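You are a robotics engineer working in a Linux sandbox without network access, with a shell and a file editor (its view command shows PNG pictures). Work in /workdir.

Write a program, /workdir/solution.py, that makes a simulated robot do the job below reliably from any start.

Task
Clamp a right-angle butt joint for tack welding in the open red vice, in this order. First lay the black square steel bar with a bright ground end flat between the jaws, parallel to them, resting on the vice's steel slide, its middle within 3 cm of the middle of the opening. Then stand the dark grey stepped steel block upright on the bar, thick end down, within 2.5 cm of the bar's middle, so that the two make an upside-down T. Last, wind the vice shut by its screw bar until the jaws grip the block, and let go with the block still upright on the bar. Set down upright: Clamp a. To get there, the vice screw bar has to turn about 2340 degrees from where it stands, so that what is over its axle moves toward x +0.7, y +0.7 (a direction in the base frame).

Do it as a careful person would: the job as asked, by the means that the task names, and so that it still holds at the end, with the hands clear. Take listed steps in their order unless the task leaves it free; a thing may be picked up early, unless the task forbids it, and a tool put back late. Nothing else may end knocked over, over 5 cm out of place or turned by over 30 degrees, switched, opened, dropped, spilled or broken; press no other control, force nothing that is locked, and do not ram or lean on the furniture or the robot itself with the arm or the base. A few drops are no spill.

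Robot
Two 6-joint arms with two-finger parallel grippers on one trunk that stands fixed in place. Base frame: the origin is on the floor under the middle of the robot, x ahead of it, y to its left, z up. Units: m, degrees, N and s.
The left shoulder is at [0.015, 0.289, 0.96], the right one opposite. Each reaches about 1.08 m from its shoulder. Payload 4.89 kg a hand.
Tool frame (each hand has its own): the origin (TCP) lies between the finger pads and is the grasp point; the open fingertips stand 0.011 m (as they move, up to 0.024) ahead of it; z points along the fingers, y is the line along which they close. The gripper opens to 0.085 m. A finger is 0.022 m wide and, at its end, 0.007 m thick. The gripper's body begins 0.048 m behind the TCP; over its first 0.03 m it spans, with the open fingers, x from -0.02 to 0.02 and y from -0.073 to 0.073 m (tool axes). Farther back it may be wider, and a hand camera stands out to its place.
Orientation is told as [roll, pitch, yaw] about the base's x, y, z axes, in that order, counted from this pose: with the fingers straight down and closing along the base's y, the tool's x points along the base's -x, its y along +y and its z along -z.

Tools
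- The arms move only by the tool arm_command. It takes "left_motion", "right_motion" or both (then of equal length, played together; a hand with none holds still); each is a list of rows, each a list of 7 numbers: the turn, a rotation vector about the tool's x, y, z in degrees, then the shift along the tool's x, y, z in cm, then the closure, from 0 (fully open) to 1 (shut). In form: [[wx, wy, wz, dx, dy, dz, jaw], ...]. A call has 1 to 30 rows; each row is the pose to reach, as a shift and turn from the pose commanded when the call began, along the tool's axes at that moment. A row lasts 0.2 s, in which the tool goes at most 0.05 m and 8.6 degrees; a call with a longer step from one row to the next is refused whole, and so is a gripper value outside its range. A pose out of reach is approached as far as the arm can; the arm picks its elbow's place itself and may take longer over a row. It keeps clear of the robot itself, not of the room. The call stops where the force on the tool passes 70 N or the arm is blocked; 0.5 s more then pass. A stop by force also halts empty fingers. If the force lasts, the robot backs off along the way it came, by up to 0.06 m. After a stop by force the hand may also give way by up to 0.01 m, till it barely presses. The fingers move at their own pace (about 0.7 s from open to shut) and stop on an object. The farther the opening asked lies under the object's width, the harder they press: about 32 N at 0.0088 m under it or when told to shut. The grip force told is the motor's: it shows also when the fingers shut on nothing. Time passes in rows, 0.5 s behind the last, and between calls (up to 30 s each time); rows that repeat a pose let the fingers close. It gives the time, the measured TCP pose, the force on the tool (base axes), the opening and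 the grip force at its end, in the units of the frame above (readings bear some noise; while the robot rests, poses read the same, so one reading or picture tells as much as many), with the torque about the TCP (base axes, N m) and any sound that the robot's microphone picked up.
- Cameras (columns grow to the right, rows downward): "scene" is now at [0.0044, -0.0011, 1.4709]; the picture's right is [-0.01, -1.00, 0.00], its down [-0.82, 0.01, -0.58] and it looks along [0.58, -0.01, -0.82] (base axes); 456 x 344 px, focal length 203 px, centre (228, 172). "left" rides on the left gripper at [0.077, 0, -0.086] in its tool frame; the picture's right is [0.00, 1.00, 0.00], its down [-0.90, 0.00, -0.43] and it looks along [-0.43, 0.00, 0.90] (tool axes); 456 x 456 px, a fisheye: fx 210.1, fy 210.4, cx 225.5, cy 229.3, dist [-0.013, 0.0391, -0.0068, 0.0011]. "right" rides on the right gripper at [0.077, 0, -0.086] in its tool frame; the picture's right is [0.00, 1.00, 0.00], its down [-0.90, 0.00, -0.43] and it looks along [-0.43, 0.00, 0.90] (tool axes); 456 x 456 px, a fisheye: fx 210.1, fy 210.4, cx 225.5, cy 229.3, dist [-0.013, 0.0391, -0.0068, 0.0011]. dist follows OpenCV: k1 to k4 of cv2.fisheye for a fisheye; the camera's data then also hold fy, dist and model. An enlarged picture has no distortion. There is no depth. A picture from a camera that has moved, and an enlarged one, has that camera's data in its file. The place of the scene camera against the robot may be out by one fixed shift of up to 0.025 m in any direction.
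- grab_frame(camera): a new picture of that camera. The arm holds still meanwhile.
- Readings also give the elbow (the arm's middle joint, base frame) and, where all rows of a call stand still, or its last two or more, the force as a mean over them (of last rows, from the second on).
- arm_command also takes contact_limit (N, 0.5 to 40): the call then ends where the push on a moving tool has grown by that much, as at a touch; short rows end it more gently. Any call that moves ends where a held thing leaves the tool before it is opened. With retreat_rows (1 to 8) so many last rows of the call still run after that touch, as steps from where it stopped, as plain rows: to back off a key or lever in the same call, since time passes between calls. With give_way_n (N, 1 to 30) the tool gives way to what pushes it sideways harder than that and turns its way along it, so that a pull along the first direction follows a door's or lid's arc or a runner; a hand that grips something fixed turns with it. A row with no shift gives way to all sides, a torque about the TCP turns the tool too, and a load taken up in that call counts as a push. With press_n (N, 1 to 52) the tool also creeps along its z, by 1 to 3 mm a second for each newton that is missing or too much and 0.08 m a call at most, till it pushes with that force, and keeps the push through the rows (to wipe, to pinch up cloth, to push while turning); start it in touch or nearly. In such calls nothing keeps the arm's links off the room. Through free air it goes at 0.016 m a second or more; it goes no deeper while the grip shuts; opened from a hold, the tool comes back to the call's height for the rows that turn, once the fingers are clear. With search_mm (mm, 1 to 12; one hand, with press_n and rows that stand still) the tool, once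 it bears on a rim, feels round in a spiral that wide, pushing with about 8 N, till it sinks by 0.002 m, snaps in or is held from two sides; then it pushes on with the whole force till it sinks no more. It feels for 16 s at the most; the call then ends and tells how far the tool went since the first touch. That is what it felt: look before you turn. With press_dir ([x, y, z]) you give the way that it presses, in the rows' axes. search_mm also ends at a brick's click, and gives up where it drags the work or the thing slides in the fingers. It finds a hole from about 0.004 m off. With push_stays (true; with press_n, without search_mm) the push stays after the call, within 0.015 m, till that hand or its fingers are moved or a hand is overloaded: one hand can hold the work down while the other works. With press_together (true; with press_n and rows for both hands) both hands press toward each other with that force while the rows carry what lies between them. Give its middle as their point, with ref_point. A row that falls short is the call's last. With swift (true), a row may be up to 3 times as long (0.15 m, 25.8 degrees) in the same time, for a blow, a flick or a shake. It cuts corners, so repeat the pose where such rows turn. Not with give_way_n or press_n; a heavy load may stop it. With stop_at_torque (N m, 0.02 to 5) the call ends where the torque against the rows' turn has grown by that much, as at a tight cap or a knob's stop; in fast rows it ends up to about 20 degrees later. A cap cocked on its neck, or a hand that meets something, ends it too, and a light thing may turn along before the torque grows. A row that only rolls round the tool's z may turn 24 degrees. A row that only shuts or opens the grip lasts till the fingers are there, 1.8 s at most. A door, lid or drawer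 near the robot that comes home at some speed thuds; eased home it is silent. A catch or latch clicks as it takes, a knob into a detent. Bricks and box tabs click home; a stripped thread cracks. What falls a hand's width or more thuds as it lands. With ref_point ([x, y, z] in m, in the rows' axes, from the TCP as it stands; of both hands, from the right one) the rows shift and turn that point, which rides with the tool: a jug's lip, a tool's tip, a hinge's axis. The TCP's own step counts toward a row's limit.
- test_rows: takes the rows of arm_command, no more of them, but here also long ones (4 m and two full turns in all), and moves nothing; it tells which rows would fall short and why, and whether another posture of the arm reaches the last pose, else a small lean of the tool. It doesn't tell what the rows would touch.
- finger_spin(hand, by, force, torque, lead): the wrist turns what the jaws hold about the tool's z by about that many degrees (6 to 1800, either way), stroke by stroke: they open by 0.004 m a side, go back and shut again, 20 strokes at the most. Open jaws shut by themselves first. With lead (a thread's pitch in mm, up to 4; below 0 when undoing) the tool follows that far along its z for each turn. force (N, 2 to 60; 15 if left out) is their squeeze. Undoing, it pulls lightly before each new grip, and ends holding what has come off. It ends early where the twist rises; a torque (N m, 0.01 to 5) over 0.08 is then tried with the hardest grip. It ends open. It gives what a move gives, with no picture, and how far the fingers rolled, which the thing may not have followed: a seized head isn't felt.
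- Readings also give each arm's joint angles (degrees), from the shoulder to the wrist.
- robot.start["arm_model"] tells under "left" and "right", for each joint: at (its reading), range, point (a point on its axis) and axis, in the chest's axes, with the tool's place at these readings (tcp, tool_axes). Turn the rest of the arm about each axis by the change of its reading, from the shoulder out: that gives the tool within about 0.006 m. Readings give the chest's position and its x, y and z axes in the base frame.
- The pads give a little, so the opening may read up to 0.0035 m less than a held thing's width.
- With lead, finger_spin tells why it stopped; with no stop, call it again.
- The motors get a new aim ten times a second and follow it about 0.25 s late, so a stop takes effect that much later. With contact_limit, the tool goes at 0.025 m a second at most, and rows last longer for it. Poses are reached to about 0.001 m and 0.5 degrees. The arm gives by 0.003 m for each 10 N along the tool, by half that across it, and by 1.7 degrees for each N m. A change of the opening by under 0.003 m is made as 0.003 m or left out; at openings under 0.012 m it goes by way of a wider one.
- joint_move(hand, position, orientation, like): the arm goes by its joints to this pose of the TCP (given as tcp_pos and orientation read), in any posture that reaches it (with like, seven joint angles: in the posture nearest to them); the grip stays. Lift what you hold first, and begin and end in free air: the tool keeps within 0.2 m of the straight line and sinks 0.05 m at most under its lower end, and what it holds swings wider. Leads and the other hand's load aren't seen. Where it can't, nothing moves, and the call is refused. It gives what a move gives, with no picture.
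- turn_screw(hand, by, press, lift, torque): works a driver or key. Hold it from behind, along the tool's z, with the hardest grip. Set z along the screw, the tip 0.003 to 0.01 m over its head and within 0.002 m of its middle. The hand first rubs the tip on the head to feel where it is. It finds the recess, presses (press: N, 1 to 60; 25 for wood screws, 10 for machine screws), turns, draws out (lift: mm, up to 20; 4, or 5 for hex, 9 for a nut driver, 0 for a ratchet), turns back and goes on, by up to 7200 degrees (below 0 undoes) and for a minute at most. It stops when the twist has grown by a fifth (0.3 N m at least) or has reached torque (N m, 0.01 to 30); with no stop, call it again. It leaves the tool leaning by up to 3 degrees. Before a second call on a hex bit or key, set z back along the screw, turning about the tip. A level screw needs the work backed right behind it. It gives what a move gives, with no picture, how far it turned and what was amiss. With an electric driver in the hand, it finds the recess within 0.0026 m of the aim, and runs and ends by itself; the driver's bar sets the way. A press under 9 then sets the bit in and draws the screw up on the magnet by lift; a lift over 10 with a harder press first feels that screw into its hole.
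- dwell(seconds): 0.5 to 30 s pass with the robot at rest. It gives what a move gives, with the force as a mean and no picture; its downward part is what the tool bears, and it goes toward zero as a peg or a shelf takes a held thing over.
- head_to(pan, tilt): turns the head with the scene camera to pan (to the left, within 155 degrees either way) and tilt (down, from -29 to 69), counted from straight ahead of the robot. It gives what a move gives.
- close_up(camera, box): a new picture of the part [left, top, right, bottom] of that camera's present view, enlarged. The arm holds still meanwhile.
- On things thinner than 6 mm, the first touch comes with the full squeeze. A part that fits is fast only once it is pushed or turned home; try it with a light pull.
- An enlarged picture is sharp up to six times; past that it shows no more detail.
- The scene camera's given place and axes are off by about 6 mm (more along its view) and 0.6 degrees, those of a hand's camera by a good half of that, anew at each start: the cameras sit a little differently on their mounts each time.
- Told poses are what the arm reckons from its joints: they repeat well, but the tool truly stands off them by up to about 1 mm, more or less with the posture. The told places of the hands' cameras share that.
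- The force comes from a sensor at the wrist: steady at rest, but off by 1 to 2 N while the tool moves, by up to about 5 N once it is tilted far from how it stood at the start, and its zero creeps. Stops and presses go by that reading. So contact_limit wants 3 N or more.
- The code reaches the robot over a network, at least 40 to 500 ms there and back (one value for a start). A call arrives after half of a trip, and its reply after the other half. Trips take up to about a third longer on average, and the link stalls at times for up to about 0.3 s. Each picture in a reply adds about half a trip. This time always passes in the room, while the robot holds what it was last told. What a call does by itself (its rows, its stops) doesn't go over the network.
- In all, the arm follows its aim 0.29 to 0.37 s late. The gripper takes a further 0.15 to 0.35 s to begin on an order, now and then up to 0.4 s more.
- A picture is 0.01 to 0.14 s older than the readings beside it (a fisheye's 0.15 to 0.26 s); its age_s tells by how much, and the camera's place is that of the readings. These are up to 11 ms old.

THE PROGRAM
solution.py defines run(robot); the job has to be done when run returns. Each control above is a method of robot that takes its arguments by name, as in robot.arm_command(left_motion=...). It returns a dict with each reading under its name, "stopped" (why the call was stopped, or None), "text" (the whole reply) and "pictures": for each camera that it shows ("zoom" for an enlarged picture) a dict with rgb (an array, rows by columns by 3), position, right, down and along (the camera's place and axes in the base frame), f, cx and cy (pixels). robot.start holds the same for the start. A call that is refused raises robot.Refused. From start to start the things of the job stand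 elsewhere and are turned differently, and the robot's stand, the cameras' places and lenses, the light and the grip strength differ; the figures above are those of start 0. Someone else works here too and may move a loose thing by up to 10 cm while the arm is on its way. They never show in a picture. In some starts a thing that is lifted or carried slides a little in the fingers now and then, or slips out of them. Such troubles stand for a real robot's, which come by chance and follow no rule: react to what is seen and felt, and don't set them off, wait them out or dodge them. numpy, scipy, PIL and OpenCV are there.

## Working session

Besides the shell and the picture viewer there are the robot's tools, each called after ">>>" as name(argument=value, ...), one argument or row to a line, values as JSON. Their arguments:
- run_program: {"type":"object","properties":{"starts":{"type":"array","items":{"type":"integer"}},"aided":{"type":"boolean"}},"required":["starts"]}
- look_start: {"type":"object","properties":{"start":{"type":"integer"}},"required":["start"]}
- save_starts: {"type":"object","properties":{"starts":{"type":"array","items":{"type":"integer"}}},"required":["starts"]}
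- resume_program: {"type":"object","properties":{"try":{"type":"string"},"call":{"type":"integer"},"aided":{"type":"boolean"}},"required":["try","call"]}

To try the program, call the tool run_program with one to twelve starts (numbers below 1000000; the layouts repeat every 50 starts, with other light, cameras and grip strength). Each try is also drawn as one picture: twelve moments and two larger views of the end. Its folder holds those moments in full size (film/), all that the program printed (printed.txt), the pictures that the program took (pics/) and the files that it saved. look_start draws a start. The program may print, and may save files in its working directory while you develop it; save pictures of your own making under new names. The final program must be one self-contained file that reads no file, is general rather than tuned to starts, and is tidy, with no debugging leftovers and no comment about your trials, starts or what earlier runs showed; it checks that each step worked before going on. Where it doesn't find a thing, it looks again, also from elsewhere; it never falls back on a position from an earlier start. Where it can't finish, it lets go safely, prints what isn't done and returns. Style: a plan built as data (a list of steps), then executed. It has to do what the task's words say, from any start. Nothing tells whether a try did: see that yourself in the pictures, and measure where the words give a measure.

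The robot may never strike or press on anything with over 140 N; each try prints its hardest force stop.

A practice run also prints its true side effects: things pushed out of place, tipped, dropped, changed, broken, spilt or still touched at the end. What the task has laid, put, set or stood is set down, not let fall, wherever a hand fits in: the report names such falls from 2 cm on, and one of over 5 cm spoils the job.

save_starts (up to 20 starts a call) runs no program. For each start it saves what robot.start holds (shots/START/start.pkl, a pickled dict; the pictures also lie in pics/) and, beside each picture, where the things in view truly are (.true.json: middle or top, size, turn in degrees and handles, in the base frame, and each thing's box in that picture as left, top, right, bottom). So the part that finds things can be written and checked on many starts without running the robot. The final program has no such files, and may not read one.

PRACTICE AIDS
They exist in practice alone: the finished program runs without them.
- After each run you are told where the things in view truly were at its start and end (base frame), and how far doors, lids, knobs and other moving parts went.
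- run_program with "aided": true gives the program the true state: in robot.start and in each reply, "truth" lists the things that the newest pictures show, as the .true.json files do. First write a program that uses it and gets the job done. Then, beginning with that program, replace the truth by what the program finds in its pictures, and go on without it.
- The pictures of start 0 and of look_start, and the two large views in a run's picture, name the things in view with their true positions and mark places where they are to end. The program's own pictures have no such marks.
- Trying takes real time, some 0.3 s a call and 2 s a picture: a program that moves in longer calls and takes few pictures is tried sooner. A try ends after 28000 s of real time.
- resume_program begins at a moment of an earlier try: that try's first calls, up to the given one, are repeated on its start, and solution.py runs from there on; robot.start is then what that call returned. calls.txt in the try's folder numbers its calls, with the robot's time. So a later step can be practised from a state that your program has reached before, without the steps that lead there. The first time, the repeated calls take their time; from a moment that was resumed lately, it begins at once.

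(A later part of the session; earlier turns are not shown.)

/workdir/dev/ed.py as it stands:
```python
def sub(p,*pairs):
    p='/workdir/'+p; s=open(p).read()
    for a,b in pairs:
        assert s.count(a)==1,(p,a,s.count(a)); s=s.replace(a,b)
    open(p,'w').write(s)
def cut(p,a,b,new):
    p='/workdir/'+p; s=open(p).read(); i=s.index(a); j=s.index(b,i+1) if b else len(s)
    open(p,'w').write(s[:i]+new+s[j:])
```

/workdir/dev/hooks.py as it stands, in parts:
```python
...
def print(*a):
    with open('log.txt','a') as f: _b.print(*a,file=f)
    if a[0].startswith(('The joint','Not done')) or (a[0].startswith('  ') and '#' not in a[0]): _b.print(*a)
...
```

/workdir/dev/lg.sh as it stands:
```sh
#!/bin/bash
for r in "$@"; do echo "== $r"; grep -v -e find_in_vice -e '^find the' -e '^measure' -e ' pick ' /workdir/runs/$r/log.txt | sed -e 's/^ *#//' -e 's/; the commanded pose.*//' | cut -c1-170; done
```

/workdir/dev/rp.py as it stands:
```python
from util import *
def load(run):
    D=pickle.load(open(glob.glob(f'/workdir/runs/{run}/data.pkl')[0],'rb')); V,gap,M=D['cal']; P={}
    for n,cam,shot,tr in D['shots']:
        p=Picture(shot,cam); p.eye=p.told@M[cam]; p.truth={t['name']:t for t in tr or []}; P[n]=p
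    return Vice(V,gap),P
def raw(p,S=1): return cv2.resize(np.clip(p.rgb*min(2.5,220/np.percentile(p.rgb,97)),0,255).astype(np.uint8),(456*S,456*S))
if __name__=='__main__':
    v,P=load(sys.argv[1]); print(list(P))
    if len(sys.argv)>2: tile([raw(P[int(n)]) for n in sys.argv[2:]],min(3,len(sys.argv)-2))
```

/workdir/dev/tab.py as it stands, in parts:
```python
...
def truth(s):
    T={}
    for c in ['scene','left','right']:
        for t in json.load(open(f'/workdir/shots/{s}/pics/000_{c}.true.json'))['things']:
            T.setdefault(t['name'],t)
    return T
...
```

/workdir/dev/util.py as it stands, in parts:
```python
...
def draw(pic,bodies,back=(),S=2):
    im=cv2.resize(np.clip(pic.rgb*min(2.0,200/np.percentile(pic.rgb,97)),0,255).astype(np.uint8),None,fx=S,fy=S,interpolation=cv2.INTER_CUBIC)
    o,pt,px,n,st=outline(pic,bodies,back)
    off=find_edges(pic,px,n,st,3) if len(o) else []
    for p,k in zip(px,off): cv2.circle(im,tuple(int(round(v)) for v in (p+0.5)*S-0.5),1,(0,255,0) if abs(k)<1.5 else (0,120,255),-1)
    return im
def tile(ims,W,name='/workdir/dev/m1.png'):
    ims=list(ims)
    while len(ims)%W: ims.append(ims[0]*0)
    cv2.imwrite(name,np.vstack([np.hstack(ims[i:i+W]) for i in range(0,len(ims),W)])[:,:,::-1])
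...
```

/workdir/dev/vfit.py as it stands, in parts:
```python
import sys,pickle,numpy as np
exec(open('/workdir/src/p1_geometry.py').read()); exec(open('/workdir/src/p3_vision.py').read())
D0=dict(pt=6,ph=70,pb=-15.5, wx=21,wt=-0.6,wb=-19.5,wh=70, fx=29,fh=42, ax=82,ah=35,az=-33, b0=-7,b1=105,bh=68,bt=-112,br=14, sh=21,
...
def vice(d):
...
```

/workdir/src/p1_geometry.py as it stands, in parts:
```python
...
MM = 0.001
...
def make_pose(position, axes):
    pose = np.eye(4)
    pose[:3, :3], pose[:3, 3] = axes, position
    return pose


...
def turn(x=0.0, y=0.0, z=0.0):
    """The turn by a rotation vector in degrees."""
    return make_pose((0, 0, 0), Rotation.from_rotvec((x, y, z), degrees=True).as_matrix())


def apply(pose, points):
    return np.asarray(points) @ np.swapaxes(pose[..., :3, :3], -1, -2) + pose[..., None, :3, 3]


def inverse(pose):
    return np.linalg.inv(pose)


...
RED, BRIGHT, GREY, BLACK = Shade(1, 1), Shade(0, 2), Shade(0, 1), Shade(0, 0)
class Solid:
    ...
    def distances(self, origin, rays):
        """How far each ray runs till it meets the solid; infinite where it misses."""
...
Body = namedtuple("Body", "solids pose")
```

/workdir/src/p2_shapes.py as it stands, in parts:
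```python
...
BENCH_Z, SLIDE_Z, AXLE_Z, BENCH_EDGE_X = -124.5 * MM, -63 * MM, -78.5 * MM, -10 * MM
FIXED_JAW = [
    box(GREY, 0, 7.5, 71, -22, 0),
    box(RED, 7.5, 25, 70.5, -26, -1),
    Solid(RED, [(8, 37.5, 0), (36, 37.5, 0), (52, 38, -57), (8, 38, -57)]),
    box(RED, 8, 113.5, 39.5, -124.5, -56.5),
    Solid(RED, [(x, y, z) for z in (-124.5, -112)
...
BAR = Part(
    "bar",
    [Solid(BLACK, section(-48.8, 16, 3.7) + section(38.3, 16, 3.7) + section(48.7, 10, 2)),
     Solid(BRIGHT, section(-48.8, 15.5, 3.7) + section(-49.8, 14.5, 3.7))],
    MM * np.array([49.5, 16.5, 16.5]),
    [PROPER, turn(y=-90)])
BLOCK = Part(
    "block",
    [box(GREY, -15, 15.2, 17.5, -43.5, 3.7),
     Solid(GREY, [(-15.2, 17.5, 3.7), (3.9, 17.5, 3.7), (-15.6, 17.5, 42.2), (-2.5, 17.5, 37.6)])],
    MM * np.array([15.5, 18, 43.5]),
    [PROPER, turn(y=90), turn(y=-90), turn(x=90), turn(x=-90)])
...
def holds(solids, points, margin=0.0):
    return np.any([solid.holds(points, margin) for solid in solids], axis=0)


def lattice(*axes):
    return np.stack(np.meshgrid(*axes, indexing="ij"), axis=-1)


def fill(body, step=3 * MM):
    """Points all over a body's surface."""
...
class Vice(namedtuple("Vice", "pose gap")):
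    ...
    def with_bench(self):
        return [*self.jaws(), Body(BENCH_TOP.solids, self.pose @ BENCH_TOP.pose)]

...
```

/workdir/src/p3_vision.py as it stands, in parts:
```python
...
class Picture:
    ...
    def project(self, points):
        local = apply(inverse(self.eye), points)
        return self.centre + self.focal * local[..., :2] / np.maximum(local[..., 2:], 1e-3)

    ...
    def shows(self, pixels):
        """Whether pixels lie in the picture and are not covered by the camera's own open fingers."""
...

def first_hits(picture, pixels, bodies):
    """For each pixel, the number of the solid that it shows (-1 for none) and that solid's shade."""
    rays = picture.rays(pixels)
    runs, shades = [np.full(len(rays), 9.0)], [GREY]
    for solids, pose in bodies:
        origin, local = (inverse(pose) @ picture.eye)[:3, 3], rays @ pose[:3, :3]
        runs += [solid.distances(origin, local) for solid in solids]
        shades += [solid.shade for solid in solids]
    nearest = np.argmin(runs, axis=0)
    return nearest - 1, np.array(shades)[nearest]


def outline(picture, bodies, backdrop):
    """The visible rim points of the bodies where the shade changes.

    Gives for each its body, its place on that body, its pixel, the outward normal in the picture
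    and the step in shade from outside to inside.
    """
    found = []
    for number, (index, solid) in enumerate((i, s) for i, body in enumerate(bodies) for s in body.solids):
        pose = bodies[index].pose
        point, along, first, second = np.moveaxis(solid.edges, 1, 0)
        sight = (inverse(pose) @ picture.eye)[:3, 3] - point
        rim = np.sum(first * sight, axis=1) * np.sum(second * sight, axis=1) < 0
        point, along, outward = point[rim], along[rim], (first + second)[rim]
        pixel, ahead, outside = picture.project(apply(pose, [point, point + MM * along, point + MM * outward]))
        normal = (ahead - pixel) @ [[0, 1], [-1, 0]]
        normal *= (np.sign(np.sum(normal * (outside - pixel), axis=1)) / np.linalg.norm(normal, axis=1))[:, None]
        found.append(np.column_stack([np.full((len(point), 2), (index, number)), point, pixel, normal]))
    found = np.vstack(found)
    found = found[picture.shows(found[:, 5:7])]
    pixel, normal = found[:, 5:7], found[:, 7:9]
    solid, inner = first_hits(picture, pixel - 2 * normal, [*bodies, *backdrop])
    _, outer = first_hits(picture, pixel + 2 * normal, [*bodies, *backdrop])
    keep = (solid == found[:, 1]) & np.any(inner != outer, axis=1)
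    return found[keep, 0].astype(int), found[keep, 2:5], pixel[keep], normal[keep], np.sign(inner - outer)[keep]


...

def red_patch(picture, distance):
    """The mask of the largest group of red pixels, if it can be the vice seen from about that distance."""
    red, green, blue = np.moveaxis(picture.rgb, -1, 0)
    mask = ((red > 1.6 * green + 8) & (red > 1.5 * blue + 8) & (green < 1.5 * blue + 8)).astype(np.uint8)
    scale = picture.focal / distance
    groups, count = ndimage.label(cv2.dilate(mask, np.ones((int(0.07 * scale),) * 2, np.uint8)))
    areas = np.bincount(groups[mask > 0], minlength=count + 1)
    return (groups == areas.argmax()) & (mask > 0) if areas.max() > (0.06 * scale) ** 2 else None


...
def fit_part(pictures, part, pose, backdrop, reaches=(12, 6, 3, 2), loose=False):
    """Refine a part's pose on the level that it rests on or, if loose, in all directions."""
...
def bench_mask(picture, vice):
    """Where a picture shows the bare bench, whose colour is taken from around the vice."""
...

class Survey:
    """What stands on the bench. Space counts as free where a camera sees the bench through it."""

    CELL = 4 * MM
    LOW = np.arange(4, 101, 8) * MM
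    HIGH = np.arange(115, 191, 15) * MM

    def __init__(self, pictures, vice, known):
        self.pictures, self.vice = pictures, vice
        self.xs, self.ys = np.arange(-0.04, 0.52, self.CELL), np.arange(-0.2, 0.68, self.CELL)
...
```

>>> run_program(
  starts=[9,21,33,39,7,19],
  aided=true,
)

```text
start 9: the program ran to its end; ended at 1296 s after 682 calls; force stops 0; side effects: billet tipped; billet was dropped, not set down; picture: runs/014_start9/film.png
truly, at the start (base frame, m): ground steel billet middle [0.716, -0.059, 0.736], turned -45.0 degrees; vice jaw middle [0.509, -0.042, 0.79], slid to 0.07 (shut 0.0, open 0.08); spare clamp jaw middle [0.781, 0.096, 0.763], turned 112.0 degrees; vice screw bar middle [0.456, 0.011, 0.766], turned to 4200.0 degrees (shut 0.0, open 200.0); current dial middle [0.811, -0.372, 0.83], turned to 0.0 degrees (shut 0.0, open 180.0); welder power switch middle [0.881, -0.301, 0.83], turned to 0.0 degrees (shut 0.0, open 90.0)
truly, at the end (base frame, m): ground steel billet middle [0.816, -0.31, 0.736], turned 135.0 degrees; vice jaw middle [0.509, -0.042, 0.79], slid to 0.07 (shut 0.0, open 0.08); spare clamp jaw middle [0.781, 0.096, 0.763], turned 112.0 degrees; vice screw bar middle [0.456, 0.011, 0.766], turned to 4200.0 degrees (shut 0.0, open 200.0)
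truly, parts that move: vice jaw slides from 0 (shut) to 80 (open) mm: 70 at the start, 70 to 70 on the way, 70 at the end; vice screw bar turns from 0 (shut) to 200 (open) degrees: 4200 at the start, 4200 to 4200 on the way, 4200 at the end; current dial turns from 0 (shut) to 180 (open) degrees: 0 at the start, 0 to 0 on the way, 0 at the end; welder power switch turns from 0 (shut) to 90 (open) degrees: 0 at the start, 0 to 0 on the way, 0 at the end; welding tool arm slides from 0 (shut) to 68 (open) mm: -0 at the start, -0 to -0 on the way, -0 at the end; welding arm outer link turns from 0 (shut) to -200 (open) degrees: 0 at the start, 0 to 0 on the way, 0 at the end; torch trigger slides from 0 (shut) to 6 (open) mm: -0 at the start, -0 to -0 on the way, -0 at the end
  landed groun [ 337.   28. -110.] 135.0 90 c131
  landed spare [ 26. 290. -83.] 112.0 0 c131
  injected drop of the bar at x 22
  the bar is not where it was seen
  the bar is not where it was seen
  the bar is not where it was seen
  the bar is not where it was seen
  the bar is not where it was seen
  the bar is not where it was seen
  the bar is not where it was seen
  the bar is not where it was seen
  the bar is not where it was seen
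  the bar is not where it was seen
  the bar is not where it was seen
  the bar is not where it was seen
  the bar is not where it was seen
Not done: lay the bar on the slide; draw the bar to the moving jaw; stand the block on the bar; wind the vice shut on the block

start 21: the program ran to its end; ended at 1540 s after 732 calls; force stops 0; side effects: jaw tipped; jaw was dropped, not set down; billet was dropped, not set down; picture: runs/014_start21/film.png
truly, at the start (base frame, m): ground steel billet middle [0.823, -0.127, 0.736], turned -45.0 degrees; vice jaw middle [0.544, -0.077, 0.79], slid to 0.07 (shut 0.0, open 0.08); spare clamp jaw middle [0.869, 0.031, 0.763], turned -158.0 degrees; vice screw bar middle [0.491, -0.025, 0.766], turned to 4200.0 degrees (shut 0.0, open 200.0); current dial middle [0.846, -0.407, 0.83], turned to 0.0 degrees (shut 0.0, open 180.0); welder power switch middle [0.916, -0.336, 0.83], turned to 0.0 degrees (shut 0.0, open 90.0); hand welding shield middle [1.025, -0.53, 1.039], turned -135.0 degrees
truly, at the end (base frame, m): ground steel billet middle [0.556, -0.088, 0.798], turned -46.0 degrees; vice jaw middle [0.544, -0.077, 0.79], slid to 0.07 (shut 0.0, open 0.08); spare clamp jaw middle [0.821, -0.38, 0.736], turned -31.0 degrees; vice screw bar middle [0.491, -0.025, 0.766], turned to 4200.0 degrees (shut 0.0, open 200.0)
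truly, parts that move: vice jaw slides from 0 (shut) to 80 (open) mm: 70 at the start, 70 to 70 on the way, 70 at the end; vice screw bar turns from 0 (shut) to 200 (open) degrees: 4200 at the start, 4200 to 4200 on the way, 4200 at the end; current dial turns from 0 (shut) to 180 (open) degrees: 0 at the start, 0 to 0 on the way, 0 at the end; welder power switch turns from 0 (shut) to 90 (open) degrees: 0 at the start, 0 to 0 on the way, 0 at the end; welding tool arm slides from 0 (shut) to 68 (open) mm: -0 at the start, -0 to -0 on the way, -0 at the end; welding arm outer link turns from 0 (shut) to -200 (open) degrees: 0 at the start, 0 to 0 on the way, 0 at the end; torch trigger slides from 0 (shut) to 6 (open) mm: -0 at the start, -0 to -0 on the way, -0 at the end
  the fingers did not close squarely on the bar
  landed groun [  90.  150. -110.] -45.0 0 c180
  landed spare [ 83. 307. -83.] -158.0 0 c180
  injected drop of the bar at x 85
  landed groun [-54.   1. -48.] -46.0 0 c328
  landed spare [ 340.  -18. -110.] -31.0 90 c328
  injected drop of the block at x 46
  the block is not where it was seen
  the block is not where it was seen
  the block is not where it was seen
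  the block is not where it was seen
  the block is not where it was seen
  the block is not where it was seen
  the block is not where it was seen
  the block is not where it was seen
  the block is not where it was seen
Not done: stand the block on the bar; wind the vice shut on the block

start 33: the program ran to its end; ended at 1299 s after 801 calls; force stops 0; side effects: none; picture: runs/014_start33/film.png
truly, at the start (base frame, m): ground steel billet middle [0.885, 0.044, 0.736], turned -45.0 degrees; vice jaw middle [0.509, -0.113, 0.79], slid to 0.07 (shut 0.0, open 0.08); spare clamp jaw middle [0.699, -0.062, 0.763], turned -72.0 degrees; vice screw bar middle [0.456, -0.06, 0.766], turned to 4200.0 degrees (shut 0.0, open 200.0); current dial middle [0.811, -0.443, 0.83], turned to 0.0 degrees (shut 0.0, open 180.0); welder power switch middle [0.881, -0.372, 0.83], turned to 0.0 degrees (shut 0.0, open 90.0)
truly, at the end (base frame, m): ground steel billet middle [0.58, -0.183, 0.861], turned -45.0 degrees; vice jaw middle [0.509, -0.113, 0.79], slid to 0.07 (shut 0.0, open 0.08); spare clamp jaw middle [0.699, -0.062, 0.763], turned -72.0 degrees; vice screw bar middle [0.456, -0.06, 0.766], turned to 4200.0 degrees (shut 0.0, open 200.0)
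truly, parts that move: vice jaw slides from 0 (shut) to 80 (open) mm: 70 at the start, 70 to 70 on the way, 70 at the end; vice screw bar turns from 0 (shut) to 200 (open) degrees: 4200 at the start, 4200 to 4200 on the way, 4200 at the end; current dial turns from 0 (shut) to 180 (open) degrees: 0 at the start, 0 to 0 on the way, 0 at the end; welder power switch turns from 0 (shut) to 90 (open) degrees: 0 at the start, 0 to 0 on the way, 0 at the end; welding tool arm slides from 0 (shut) to 68 (open) mm: -0 at the start, -0 to -0 on the way, -0 at the end; welding arm outer link turns from 0 (shut) to -200 (open) degrees: 0 at the start, 0 to 0 on the way, 0 at the end; torch trigger slides from 0 (shut) to 6 (open) mm: -0 at the start, -0 to -0 on the way, -0 at the end
  landed groun [30.  1. 15.] -45.0 0 c133
  landed spare [ 28. 171. -83.] -72.0 0 c133
  injected drop of the bar at x 14
  the bar is not to be seen on the bench
  the bar is not to be seen on the bench
  the bar is not to be seen on the bench
  the bar is not to be seen on the bench
  the bar is not to be seen on the bench
  the bar is not to be seen on the bench
  the bar is not to be seen on the bench
  the bar is not to be seen on the bench
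  the bar is not to be seen on the bench
  the bar is not to be seen on the bench
  the bar is not to be seen on the bench
  the bar is not to be seen on the bench
  the bar is not to be seen on the bench
Not done: lay the bar on the slide; draw the bar to the moving jaw; stand the block on the bar; wind the vice shut on the block

start 39: the program ran to its end; ended at 1629 s after 841 calls; force stops 0; side effects: jaw was dropped, not set down; billet was dropped, not set down; picture: runs/014_start39/film.png
truly, at the start (base frame, m): ground steel billet middle [0.766, -0.159, 0.736], turned -45.0 degrees; vice jaw middle [0.544, -0.077, 0.79], slid to 0.07 (shut 0.0, open 0.08); spare clamp jaw middle [0.927, 0.132, 0.763], turned 131.0 degrees; vice screw bar middle [0.491, -0.025, 0.766], turned to 4200.0 degrees (shut 0.0, open 200.0); current dial middle [0.846, -0.407, 0.83], turned to 0.0 degrees (shut 0.0, open 180.0); welder power switch middle [0.916, -0.337, 0.83], turned to 0.0 degrees (shut 0.0, open 90.0)
truly, at the end (base frame, m): ground steel billet middle [0.583, -0.118, 0.798], turned 135.0 degrees; vice jaw middle [0.573, -0.106, 0.79], slid to 0.0295 (shut 0.0, open 0.08); spare clamp jaw middle [0.582, -0.116, 0.858], turned -45.0 degrees; vice screw bar middle [0.52, -0.053, 0.766], turned to 1770.4 degrees (shut 0.0, open 200.0)
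truly, parts that move: vice jaw slides from 0 (shut) to 80 (open) mm: 70 at the start, 29.5 to 70 on the way, 29.5 at the end; vice screw bar turns from 0 (shut) to 200 (open) degrees: 4200 at the start, 1770.4 to 4200 on the way, 1770.4 at the end; current dial turns from 0 (shut) to 180 (open) degrees: 0 at the start, 0 to 0 on the way, 0 at the end; welder power switch turns from 0 (shut) to 90 (open) degrees: 0 at the start, 0 to 0 on the way, 0 at the end; welding tool arm slides from 0 (shut) to 68 (open) mm: -0 at the start, -0 to -0 on the way, -0 at the end; welding arm outer link turns from 0 (shut) to -200 (open) degrees: 0 at the start, 0 to 0 on the way, 0 at the end; torch trigger slides from 0 (shut) to 6 (open) mm: -0 at the start, -0 to -0 on the way, -0 at the end
  landed groun [ 218.   -5. -109.] 106.0 180 c131
  landed spare [ 55. 418. -82.] 131.0 0 c131
  injected drop of the bar at x 4
  the bar lies with another side up than before
  stopped in row 4 (right hand): the held thing left the tool; the commanded pose is now the measured one
  the bar lies with another side up than before
  the bar lies with another side up than before
  the bar lies with another side up than before
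  stopped in row 4 (right hand): the held thing left the tool; the commanded pose is now the measured one
  the bar lies with another side up than before
  landed groun [-53.  -2. -47.] 135.0 0 c711
  landed spare [ 280.  -74. -107.] 5.0 90 c711
  injected drop of the block at x 45
The joint is clamped.

start 7: the program ran to its end; ended at 1046 s after 537 calls; force stops 0; side effects: none; picture: runs/014_start7/film.png
truly, at the start (base frame, m): ground steel billet middle [0.763, -0.258, 0.736], turned -45.0 degrees; vice jaw middle [0.544, -0.077, 0.79], slid to 0.07 (shut 0.0, open 0.08); spare clamp jaw middle [0.952, 0.17, 0.763], turned 114.0 degrees; vice screw bar middle [0.491, -0.025, 0.766], turned to 4200.0 degrees (shut 0.0, open 200.0); current dial middle [0.846, -0.407, 0.83], turned to 0.0 degrees (shut 0.0, open 180.0); welder power switch middle [0.916, -0.337, 0.83], turned to 0.0 degrees (shut 0.0, open 90.0); hand welding shield middle [1.025, -0.53, 1.039], turned -135.0 degrees
truly, at the end (base frame, m): ground steel billet middle [0.584, -0.116, 0.798], turned 134.0 degrees; vice jaw middle [0.573, -0.106, 0.79], slid to 0.0295 (shut 0.0, open 0.08); spare clamp jaw middle [0.582, -0.116, 0.858], turned -45.0 degrees; vice screw bar middle [0.52, -0.053, 0.766], turned to 1770.0 degrees (shut 0.0, open 200.0)
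truly, parts that move: vice jaw slides from 0 (shut) to 80 (open) mm: 70 at the start, 29.5 to 70 on the way, 29.5 at the end; vice screw bar turns from 0 (shut) to 200 (open) degrees: 4200 at the start, 1770 to 4200 on the way, 1770 at the end; current dial turns from 0 (shut) to 180 (open) degrees: 0 at the start, 0 to 0 on the way, 0 at the end; welder power switch turns from 0 (shut) to 90 (open) degrees: 0 at the start, 0 to 0 on the way, 0 at the end; welding tool arm slides from 0 (shut) to 68 (open) mm: -0 at the start, -0 to -0 on the way, -0 at the end; welding arm outer link turns from 0 (shut) to -200 (open) degrees: 0 at the start, 0 to 0 on the way, 0 at the end; torch trigger slides from 0 (shut) to 6 (open) mm: -0 at the start, -0 to -0 on the way, -0 at the end
  landed groun [ 207.   -8. -109.] 93.0 90 c131
  landed spare [ 43. 464. -82.] 114.0 0 c131
  injected drop of the bar at x 50
  the bar lies with another side up than before
  landed groun [-54.   1. -47.] 134.0 0 c365
  landed spare [ 234.    2. -109.] 127.0 90 c365
  injected drop of the block at x 49
The joint is clamped.

start 19: the program ran to its end; ended at 2021 s after 958 calls; force stops 0; side effects: jaw tipped; jaw was dropped, not set down; picture: runs/014_start19/film.png
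truly, at the start (base frame, m): ground steel billet middle [0.689, -0.282, 0.736], turned -45.0 degrees; vice jaw middle [0.509, -0.042, 0.79], slid to 0.07 (shut 0.0, open 0.08); spare clamp jaw middle [0.708, -0.002, 0.763], turned -141.0 degrees; vice screw bar middle [0.456, 0.011, 0.766], turned to 4200.0 degrees (shut 0.0, open 200.0); current dial middle [0.811, -0.372, 0.83], turned to 0.0 degrees (shut 0.0, open 180.0); welder power switch middle [0.881, -0.301, 0.83], turned to 0.0 degrees (shut 0.0, open 90.0); hand welding shield middle [0.99, -0.495, 1.039], turned -135.0 degrees
truly, at the end (base frame, m): ground steel billet middle [0.521, -0.054, 0.798], turned 135.0 degrees; vice jaw middle [0.509, -0.042, 0.79], slid to 0.07 (shut 0.0, open 0.08); spare clamp jaw middle [0.647, -0.025, 0.736], turned -53.0 degrees; vice screw bar middle [0.456, 0.011, 0.766], turned to 4200.0 degrees (shut 0.0, open 200.0)
truly, parts that move: vice jaw slides from 0 (shut) to 80 (open) mm: 70 at the start, 70 to 70 on the way, 70 at the end; vice screw bar turns from 0 (shut) to 200 (open) degrees: 4200 at the start, 4200 to 4200 on the way, 4200 at the end; current dial turns from 0 (shut) to 180 (open) degrees: 0 at the start, 0 to 0 on the way, 0 at the end; welder power switch turns from 0 (shut) to 90 (open) degrees: 0 at the start, 0 to 0 on the way, 0 at the end; welding tool arm slides from 0 (shut) to 68 (open) mm: -0 at the start, -0 to -0 on the way, -0 at the end; welding arm outer link turns from 0 (shut) to -200 (open) degrees: 0 at the start, 0 to 0 on the way, 0 at the end; torch trigger slides from 0 (shut) to 6 (open) mm: -0 at the start, -0 to -0 on the way, -0 at the end
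  the fingers did not close squarely on the bar
  landed groun [ 221.  -12. -109.] 112.0 180 c203
  landed spare [ 43. 170. -82.] -141.0 0 c203
  injected drop of the bar at x -2
  the bar lies with another side up than before
  the bar lies with another side up than before
  landed groun [-52.   1. -47.] 135.0 0 c517
  landed spare [  16.  110. -109.] -53.0 90 c517
  injected drop of the block at x 70
  the fingers met something on their way to the block
  the fingers met something on their way to the block
  the fingers met something on their way to the block
  the fingers met something on their way to the block
  the fingers met something on their way to the block
  the fingers met something on their way to the block
  the fingers met something on their way to the block
  the fingers met something on their way to the block
  the fingers met something on their way to the block
Not done: stand the block on the bar; wind the vice shut on the block
```

```bash
cd /workdir; f(){ dev/lg.sh $1 | grep -v -e '^turn a bar' -e '^lay the' -e '^stand the' -e test_rows | cut -c1-140 | awk '!/inspect gap 7.*\{\}/'; }; f 014_start39 | tail -n +6; f 014_start21 | sed -n 3,34p; grep -A3 ' pick ' runs/014_start9/log.txt | grep -e ' pick ' | head -6;  grep ' pick ' runs/014_start21/log.txt | tail -4
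```

```text
  landed groun [ 218.   -5. -109.] 106.0 180 c131
  landed spare [ 55. 418. -82.] 131.0 0 c131
  injected drop of the bar at x 4
t265 c166 survey 4 {'block': '(53.8,418.7,-81.0 h176 t0)', 'bar': '(217.4,-4.4,-108.0 h60 t0)'}
t274 c168 plan bar right h60 lean0 hold(0,33,-5,t0) via(210,0) hi146 goal(-36,0) c-9
t285 c175 likeness 0.07
  the bar lies with another side up than before
t345 c210 survey 4 {'block': '(53.9,418.7,-81.0 h176 t0)', 'bar': '(217.7,-4.4,-108.0 h60 t0)'}
t355 c212 plan bar right h60 lean0 hold(0,33,-5,t0) via(270,0) hi36 goal(270,0) c-26
t368 c219 likeness 0.06
t377 c223 picked bar 0.0328 22.5
t378 c224 STOP at (219.1,-7.4,-43.5 h-123 t178) [-1.   0.1  0.6] 0.0
  stopped in row 4 (right hand): the held thing left the tool
t436 c259 survey 4 {'block': '(53.8,418.7,-81.0 h176 t0)', 'bar': '(218.1,-4.9,-108.0 h61 t0)'}
t446 c261 plan bar right h61 lean0 hold(0,33,-5,t0) via(210,0) hi146 goal(-36,0) c-9
t459 c268 likeness 0.07
  the bar lies with another side up than before
t516 c303 survey 4 {'block': '(53.6,418.6,-81.0 h176 t0)', 'bar': '(218.3,-5.1,-108.0 h61 t0)'}
t528 c305 plan bar right h61 lean0 hold(0,33,-5,t0) via(270,0) hi36 goal(270,0) c-26
t543 c312 likeness 0.04
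t551 c316 picked bar 0.0328 22.4
t563 c319 lower -2.4 [-0.1  1.2 -2.7] 0.0328
t593 c339 survey 4 {'block': '(53.8,418.6,-81.0 h176 t0)', 'bar': '(266.0,-9.3,-108.0 h-29 t0)'}
t605 c341 plan bar right h-29 lean0 hold(0,33,-5,t0) via(210,0) hi146 goal(-36,0) c-5
t619 c348 likeness 0.19
  the bar lies with another side up than before
t674 c383 survey 4 {'block': '(53.9,418.7,-81.0 h176 t0)', 'bar': '(266.1,-9.4,-108.0 h-29 t0)'}
t685 c385 plan bar right h-29 lean0 hold(0,33,-5,t0) via(210,0) hi36 goal(210,0) c-32
t701 c392 likeness 0.19
t709 c396 picked bar 0.0328 23.1
t717 c399 lower 1.3 [ 0.1  0.8 -3.9] 0.0328
t746 c419 survey 4 {'block': '(53.9,418.7,-81.0 h176 t0)', 'bar': '(219.6,16.1,-108.0 h-29 t0)'}
t759 c421 plan bar right h-29 lean0 hold(0,33,-5,t0) via(210,0) hi146 goal(-36,0) c-6
t775 c428 likeness 0.20
  the bar lies with another side up than before
t831 c463 survey 4 {'block': '(53.8,419.0,-81.0 h176 t0)', 'bar': '(219.6,16.2,-108.0 h-29 t0)'}
t842 c465 plan bar right h-29 lean0 hold(0,33,-5,t0) via(270,30) hi36 goal(270,30) c-32
t858 c472 likeness 0.20
t866 c476 picked bar 0.0328 22.8
t867 c477 STOP at (222.3,15.3,-45.2 h151 t175) [-0.6 -0.2  0.8] 0.0
  stopped in row 4 (right hand): the held thing left the tool
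t923 c512 survey 4 {'block': '(53.7,418.8,-81.0 h176 t0)', 'bar': '(219.2,15.1,-108.0 h-28 t0)'}
t935 c514 plan bar right h-28 lean0 hold(0,33,-5,t0) via(210,0) hi146 goal(-36,0) c-6
t950 c521 likeness 0.20
  the bar lies with another side up than before
t1005 c556 survey 4 {'block': '(53.8,418.7,-81.0 h176 t0)', 'bar': '(219.1,15.2,-108.0 h-28 t0)'}
t1015 c558 plan bar right h-28 lean0 hold(0,33,-5,t0) via(270,30) hi36 goal(270,30) c-32
t1031 c565 likeness 0.19
t1040 c569 picked bar 0.0328 22.0
t1049 c572 lower -2.8 [ 0.4  1.2 -1.3] 0.0328
t1078 c592 survey 4 {'block': '(53.8,418.7,-81.0 h176 t0)', 'bar': '(265.0,19.6,-108.0 h-27 t0)'}
t1088 c594 plan bar right h-27 lean0 hold(0,33,-5,t0) via(210,0) hi146 goal(-36,0) c-5
t1102 c601 likeness 0.93
t1110 c605 picked bar 0.0328 22.8
t1123 c610 lower 1.1 [-0.1  0.1 -5.8] 0.0328
t1152 c628 inspect gap 71.5 {'bar': '(-36.2,-0.2,-46.7 h-90 t0)'}
draw the bar to the moving jaw
t1162 c632 lower -1.2 [0.6 0.1 0.5] 0.0
t1185 c646 inspect gap 71.5 {'bar': '(-53.7,-0.8,-47.0 h-90 t1)'}
t1194 c650 plan block left h-4 lean8 hold(0,36,0,t0) via(90,150) hi180 goal(-50,-1) c8
t1216 c661 picked block 0.036 22.7
  landed groun [-53.  -2. -47.] 135.0 0 c711
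  landed spare [ 280.  -74. -107.] 5.0 90 c711
  injected drop of the block at x 45
t1319 c726 inspect gap 71.5 {'bar': '(-53.8,-0.9,-46.8 h-90 t1)'}
t1351 c746 survey 4 {'bar': '(-53.8,-0.9,-46.8 h-90 t1)', 'block': '(280.6,-73.5,-106.5 h50 t90)'}
t1360 c747 plan block none
t1360 c748 plan block right h140 lean35 hold(0,30,7,t0) via(270,0) hi55 goal(270,0) c38
t1384 c759 picked block 0.032 22.5
t1394 c762 lower 0.7 [ 0.9 -0.3 -0.7] 0.032
t1407 c769 plan block right h5 lean0 hold(0,36,0,t0) via(210,0) hi180 goal(-50,-1) c-7
t1435 c780 picked block 0.036 22.8
t1448 c785 lower 1.4 [-0.1 -0.1 -5.1] 0.036
t1476 c803 inspect gap 71.5 {'bar': '(-53.6,-0.9,-46.7 h-90 t1)', 'block': '(-50.9,-0.0,13.1 h1 t0)'}
wind the vice shut on the block
t1622 c838 inspect gap 31.9 {'bar': '(-14.0,-1.1,-46.8 h-88 t0)', 'block': '(-15.9,0.1,13.1 h1 t0)'}
The joint is clamped.
t1629 c841 end
t115 c68 survey 4 {'block': '(83.8,305.6,-81.0 h-113 t0)', 'bar': '(163.3,161.6,-108.0 h90 t0)'}
t126 c70 plan bar right h90 lean0 hold(0,33,-5,t0) via(90,150) hi147 goal(-36,0) c-13
  the fingers did not close squarely on the bar
t222 c117 survey 4 {'block': '(83.7,305.6,-81.0 h-113 t0)', 'bar': '(260.0,182.1,-108.0 h89 t0)'}
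t232 c119 plan bar right h-91 lean0 hold(0,33,-5,t0) via(90,150) hi147 goal(-36,0) c-0
t250 c126 likeness 0.84
t259 c130 picked bar 0.0328 25.0
  landed groun [  90.  150. -110.] -45.0 0 c180
  landed spare [ 83. 307. -83.] -158.0 0 c180
  injected drop of the bar at x 85
t422 c215 survey 4 {'block': '(83.6,305.8,-81.0 h-113 t0)', 'bar': '(90.2,150.4,-108.0 h90 t0)'}
t432 c217 plan bar left h-90 lean0 hold(0,33,-5,t0) via(90,150) hi147 goal(-36,0) c-16
t450 c224 likeness 0.88
t460 c228 picked bar 0.0328 24.4
t473 c233 lower 0.6 [-1.4  0.4 -4.8] 0.0328
t493 c245 inspect gap 71.6 {'bar': '(-35.4,-1.4,-47.2 h91 t1)'}
draw the bar to the moving jaw
t505 c249 lower -1.1 [-0.2 -0.4  0.6] 0.0
t531 c263 inspect gap 71.6 {'bar': '(-52.8,0.7,-48.0 h89 t1)'}
t540 c267 plan block left h67 lean0 hold(0,36,0,t0) via(90,150) hi180 goal(-51,1) c-5
t570 c278 picked block 0.036 24.8
  landed groun [-54.   1. -48.] -46.0 0 c328
  landed spare [ 340.  -18. -110.] -31.0 90 c328
  injected drop of the block at x 46
t693 c343 inspect gap 71.6 {'bar': '(-52.9,0.6,-47.8 h89 t1)'}
t731 c363 survey 4 {'bar': '(-52.9,0.6,-47.8 h89 t1)', 'block': '(339.4,-18.6,-109.0 h-178 t90)'}
t740 c364 plan block none
t740 c365 plan block right h2 lean35 hold(0,36,7,t0) via(210,0) hi58 goal(210,0) c36
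  the block is not where it was seen
t779 c384 inspect gap 71.6 {'bar': '(-52.9,0.4,-47.3 h89 t1)'}
t818 c404 survey 4 {'bar': '(-52.9,0.4,-47.3 h89 t1)', 'block': '(339.0,-18.3,-109.0 h-178 t90)'}
t828 c405 plan block none
   #t105 c74 pick bar d [1.4 1.2 0. ] sup 0.96
   #t108 c77 pick bar d [ 0. -0.  0.] sup 0.94
   #t265 c172 pick bar d [-0.8  2.1  0. ] sup 0.58
   #t351 c213 pick bar d [0.9 1.4 0. ] sup 0.47
   #t437 c254 pick bar d [ -2.8 -12.7   0. ] sup 0.45
   #t523 c295 pick bar d [0.4 6.5 0. ] sup 0.64
   #t1231 c591 pick block d [-0.6 -0.2  0. ] sup 0.54
   #t1320 c632 pick block d [-0.2 -0.8  0. ] sup 0.60
   #t1411 c673 pick block d [0.9 0.1 0. ] sup 0.51
   #t1503 c714 pick block d [ 0.3 -0.5  0. ] sup 0.55
```

```bash
cd /workdir/dev; grep -B2 -A1 -m3 'fingers met' ../runs/014_start19/log.txt | cut -c1-150; grep 'survey' ../runs/014_start19/log.txt | tail -9 | cut -c1-150; grep 'plan ' ../runs/014_start9/log.txt | sed -n 2,6p; python - <<'E'
from rp import *
ims=[]
for r,ns in (('014_start9',(172,213)),('014_start21',(591,)),('014_start33',(95,99))):
    v,P=load(r); K=np.array(list(P))
    for n in ns: ims.append(raw(P[K[np.abs(K-n).argmin()]]))
v,P=load('014_start19'); K=np.array(list(P)); print([k for k in K if 475<k<570])
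ims.append(raw(P[[k for k in K if k>478][1]]))
tile(ims,3)
E
```

```text
   #t1147 c558 pick block d [0.9 0.  0. ] sup 0.77
   #t1150 c561 pick block d [0.1 0.2 0. ] sup 0.85
  the fingers met something on their way to the block
   #t1183 c579 find_in_vice block d [ 0.6  1.8 -1.2] sup 0.27
--
   #t1249 c605 pick block d [1.1 0.1 0. ] sup 0.78
   #t1253 c608 pick block d [-0.2  0.3  0. ] sup 0.86
  the fingers met something on their way to the block
   #t1287 c626 find_in_vice block d [ 0.7  2.  -1.5] sup 0.27
--
   #t1353 c652 pick block d [ 1.2 -0.2  0. ] sup 0.75
   #t1356 c655 pick block d [-0.4  0.3  0. ] sup 0.85
  the fingers met something on their way to the block
   #t1389 c673 find_in_vice block d [ 0.9  2.  -1.3] sup 0.25
   #t1117 c552 survey 4 {'bar': '(-52.3,0.1,-46.7 h-90 t1)', 'block': '(16.1,110.0,-109.0 h173 t90)'}
   #t1221 c599 survey 4 {'bar': '(-52.4,-0.1,-46.5 h-90 t1)', 'block': '(16.3,110.0,-109.0 h173 t90)'}
   #t1323 c646 survey 4 {'bar': '(-52.2,0.0,-46.5 h-90 t1)', 'block': '(16.1,110.1,-109.0 h172 t90)'}
   #t1425 c693 survey 4 {'bar': '(-52.3,0.0,-46.7 h-90 t1)', 'block': '(16.0,110.0,-109.0 h173 t90)'}
   #t1532 c740 survey 4 {'bar': '(-52.3,0.1,-46.4 h-90 t1)', 'block': '(16.0,110.0,-109.0 h173 t90)'}
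   #t1637 c787 survey 4 {'bar': '(-52.1,0.1,-46.5 h-90 t1)', 'block': '(16.1,110.1,-109.0 h173 t90)'}
   #t1741 c834 survey 4 {'bar': '(-52.3,0.0,-46.5 h-90 t1)', 'block': '(16.0,110.1,-109.0 h172 t90)'}
   #t1842 c881 survey 4 {'bar': '(-52.3,-0.2,-45.9 h-90 t1)', 'block': '(16.0,110.1,-109.0 h173 t90)'}
   #t1942 c928 survey 4 {'bar': '(-52.3,-0.2,-46.3 h-90 t1)', 'block': '(16.0,110.0,-109.0 h173 t90)'}
   #t243 c167 plan bar none
   #t243 c167 plan bar none
   #t243 c168 plan bar right h123 lean28 hold(-34,33,3,t-14) via(270,30) hi5 goal(270,30) c82
   #t328 c208 plan bar none
   #t328 c208 plan bar none
[np.int64(478), np.int64(482), np.int64(486), np.int64(490), np.int64(494), np.int64(501), np.int64(505), np.int64(509), np.int64(513), np.int64(517), np.int64(524), np.int64(528), np.int64(532), np.int64(539), np.int64(543), np.int64(548), np.int64(552), np.int64(558), np.int64(561)]
```

View /workdir/dev/m1.png

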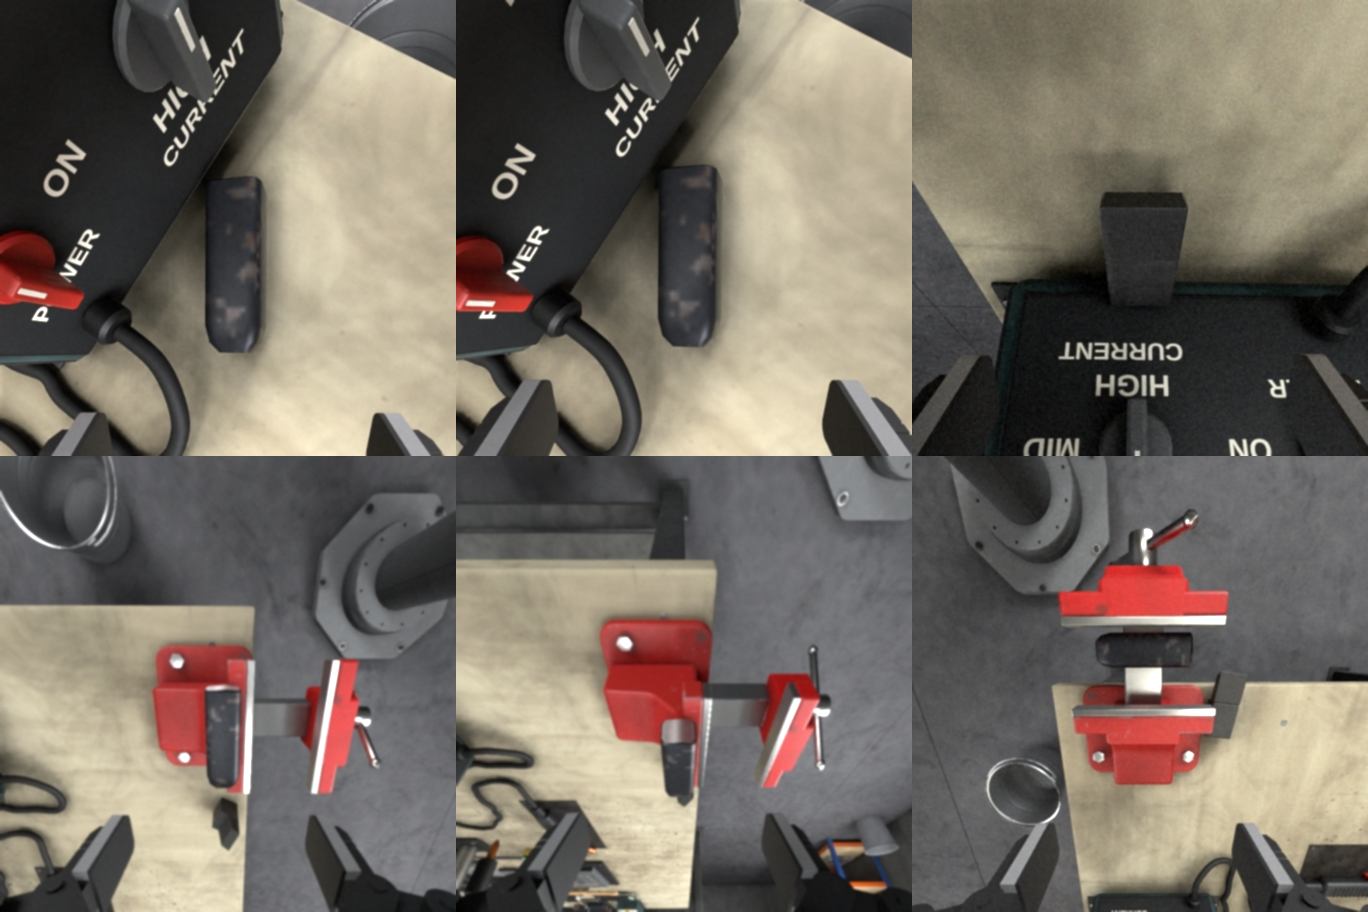

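```bash
cd /workdir/dev; grep 'plan ' ../runs/014_start19/log.txt | tail -3; python - <<'E'
from ed import *
cut('src/p3_vision.py','def first_hits','def outline','''def first_hits(picture, pixels, bodies):
    """For each pixel, the number of the solid that it shows (-1 for none), that solid's shade and its distance."""
    rays = picture.rays(pixels)
    runs, shades = [np.full(len(rays), 9.0)], [GREY]
    for solids, pose in bodies:
        origin, local = (inverse(pose) @ picture.eye)[:3, 3], rays @ pose[:3, :3]
        runs += [solid.distances(origin, local) for solid in solids]
        shades += [solid.shade for solid in solids]
    nearest = np.argmin(runs, axis=0)
    return nearest - 1, np.array(shades)[nearest], np.min(runs, axis=0)


''')
sub('src/p3_vision.py',
("solid, inner = first_hits","solid, inner, _ = first_hits"),("_, outer = first_hits","_, outer, _ = first_hits"),
('''def red_patch(picture, distance):
    """The mask of the largest group of red pixels, if it can be the vice seen from about that distance."""
    red, green, blue = np.moveaxis(picture.rgb, -1, 0)
    mask = ((red > 1.6 * green + 8) & (red > 1.5 * blue + 8) & (green < 1.5 * blue + 8)).astype(np.uint8)
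''','''def red_mask(picture):
    red, green, blue = np.moveaxis(picture.rgb, -1, 0)
    return ((red > 1.6 * green + 8) & (red > 1.5 * blue + 8) & (green < 1.5 * blue + 8)).astype(np.uint8)


def red_patch(picture, distance):
    """The mask of the largest group of red pixels, if it can be the vice seen from about that distance."""
    mask = red_mask(picture)
'''),
('''class Survey:
''','''def strange_space(pictures, vice, known, points):
    """For points in the base frame: -1 where bench or red paint is seen through one, 1 where something hides them."""
    votes = []
    for picture in pictures:
        rows, columns = picture.rgb.shape[:2]
        pixels = lattice(np.arange(rows), np.arange(columns))[..., ::-1].reshape(-1, 2)
        _, shade, depth = first_hits(picture, pixels, vice.with_bench() + known)
        expected = np.all(shade == RED, axis=1) | np.all(shade == BRIGHT, axis=1)
        plain = (bench_mask(picture, vice) | red_mask(picture)).ravel() > 0
        vote = np.where(plain, -1, expected) * picture.shows(pixels)
        column, row = np.clip(picture.project(points).round().astype(int), 0, (columns - 1, rows - 1)).T
        in_front = np.linalg.norm(points - picture.eye[:3, 3], axis=1) < depth[row * columns + column] - 2 * MM
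        votes.append(vote[row * columns + column] * in_front)
    return np.where(np.min(votes, axis=0) < 0, -1, np.sum(votes, axis=0) >= 2)


def find_stray(pictures, part, vice, known):
    """A part's pose in any attitude on, in or against the vice; None if it is not seen there.

    Random poses are bred to fill the strange space, and the best of them are fitted to the edges.
    """
    cell, corner, random = 4 * MM, np.array([-0.12, -0.17, BENCH_Z - 0.01]), np.random.default_rng(0)
    cells = corner + cell * lattice(np.arange(80), np.arange(86), np.arange(60))
    field = strange_space(pictures, vice, known, apply(vice.pose, cells.reshape(-1, 3))).reshape(cells.shape[:3])
    field = np.where(holds(FIXED_JAW, cells) | (cells[..., 2] < BENCH_Z), -1.0, field)
    seeds = cells[ndimage.uniform_filter(field, 5) > 0.6]
    if not len(seeds):
        return None
    probes = fill(Body(part.solids, np.eye(4)), 10 * MM)

    def merits(places, turns):
        points = probes @ np.swapaxes(turns.as_matrix(), 1, 2) + places[:, None]
        return ndimage.map_coordinates(field, ((points - corner) / cell).T, order=1, cval=-1).mean(axis=0)

    places, turns = random.choice(seeds, 300), Rotation.from_quat(random.normal(size=(300, 4)))
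    for spread in np.geomspace(1, 0.08, 80):
        moved = places + 0.012 * spread * random.normal(size=places.shape)
        turned = Rotation.from_rotvec(0.5 * spread * random.normal(size=places.shape)) * turns
        better = (merits(moved, turned) > merits(places, turns))[:, None]
        places = np.where(better, moved, places)
        turns = Rotation.from_quat(np.where(better, turned.as_quat(), turns.as_quat()))
    backdrop = vice.with_bench() + known
    fits = [fit_part(pictures, part, vice.pose @ make_pose(places[i], turns[i].as_matrix()), backdrop, (8, 5, 3, 2), True)
            for i in np.argsort(-merits(places, turns))[:60:2]]
    pose, support = max(fits, key=lambda fit: fit[1])
    if part is BAR:
        pose = max((pose @ turn(x=roll) for roll in range(0, 360, 90)), key=lambda rolled: rolled[2, 2])
    return pose if support > 0.6 else None


class Survey:
'''))
E
cat > t13.py <<'E'
from rp import *
def stray(run,n,part,count=10,known=()):
    v,P=load(run); pics=[P[k] for k in P if k<=n][-count:][:5]
    t0=time.time(); q=find_stray(pics,part,v,[]); t=pics[-1].truth.get('ground steel billet' if part is BAR else 'spare clamp jaw')
    print(run,n,'%.0fs'%(time.time()-t0),t and (apply(inverse(v.pose),[t['centre']])[0]*1e3).round(),t and (t['yaw'],t['tilt']),q is not None and ((v.local(q)[:3,3]*1e3).round(1),v.local(q)[2,:3].round(2),fit_part(pics,part,q,v.with_bench(),(2,),True)[1]))
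    return [draw(p,[Body(part.solids,q)],v.with_bench(),1) for p in pics[::2]] if q is not None else []
if __name__=='__main__':
    tile(stray('014_start33',133,BAR)+stray('014_start19',517,BLOCK)+stray('014_start21',180,BAR),3)
E
OMP_NUM_THREADS=1 python t13.py
```

```text
   #t1952 c929 plan block none
   #t1952 c929 plan block none
   #t1952 c930 plan block right h-7 lean35 hold(0,36,-7,t0) via(90,180) hi30 goal(90,180) c81
014_start33 133 7s [30.  1. 15.] (-45.0, 0) (array([30.9,  0.8, 16. ]), array([ 0.01, -0.01,  1.  ]), np.float64(0.8696011957932113))
014_start19 517 5s [  16.  110. -109.] (-53.0, 90) (array([  15.7,  109.9, -108.8]), array([-1.  ,  0.02, -0.02]), np.float64(0.8913133802386237))
014_start21 180 4s [  90.  150. -110.] (-45.0, 0) (array([  91.1,  150.5, -108.9]), array([ 0.01, -0.03,  1.  ]), np.float64(0.9207248543014952))
```

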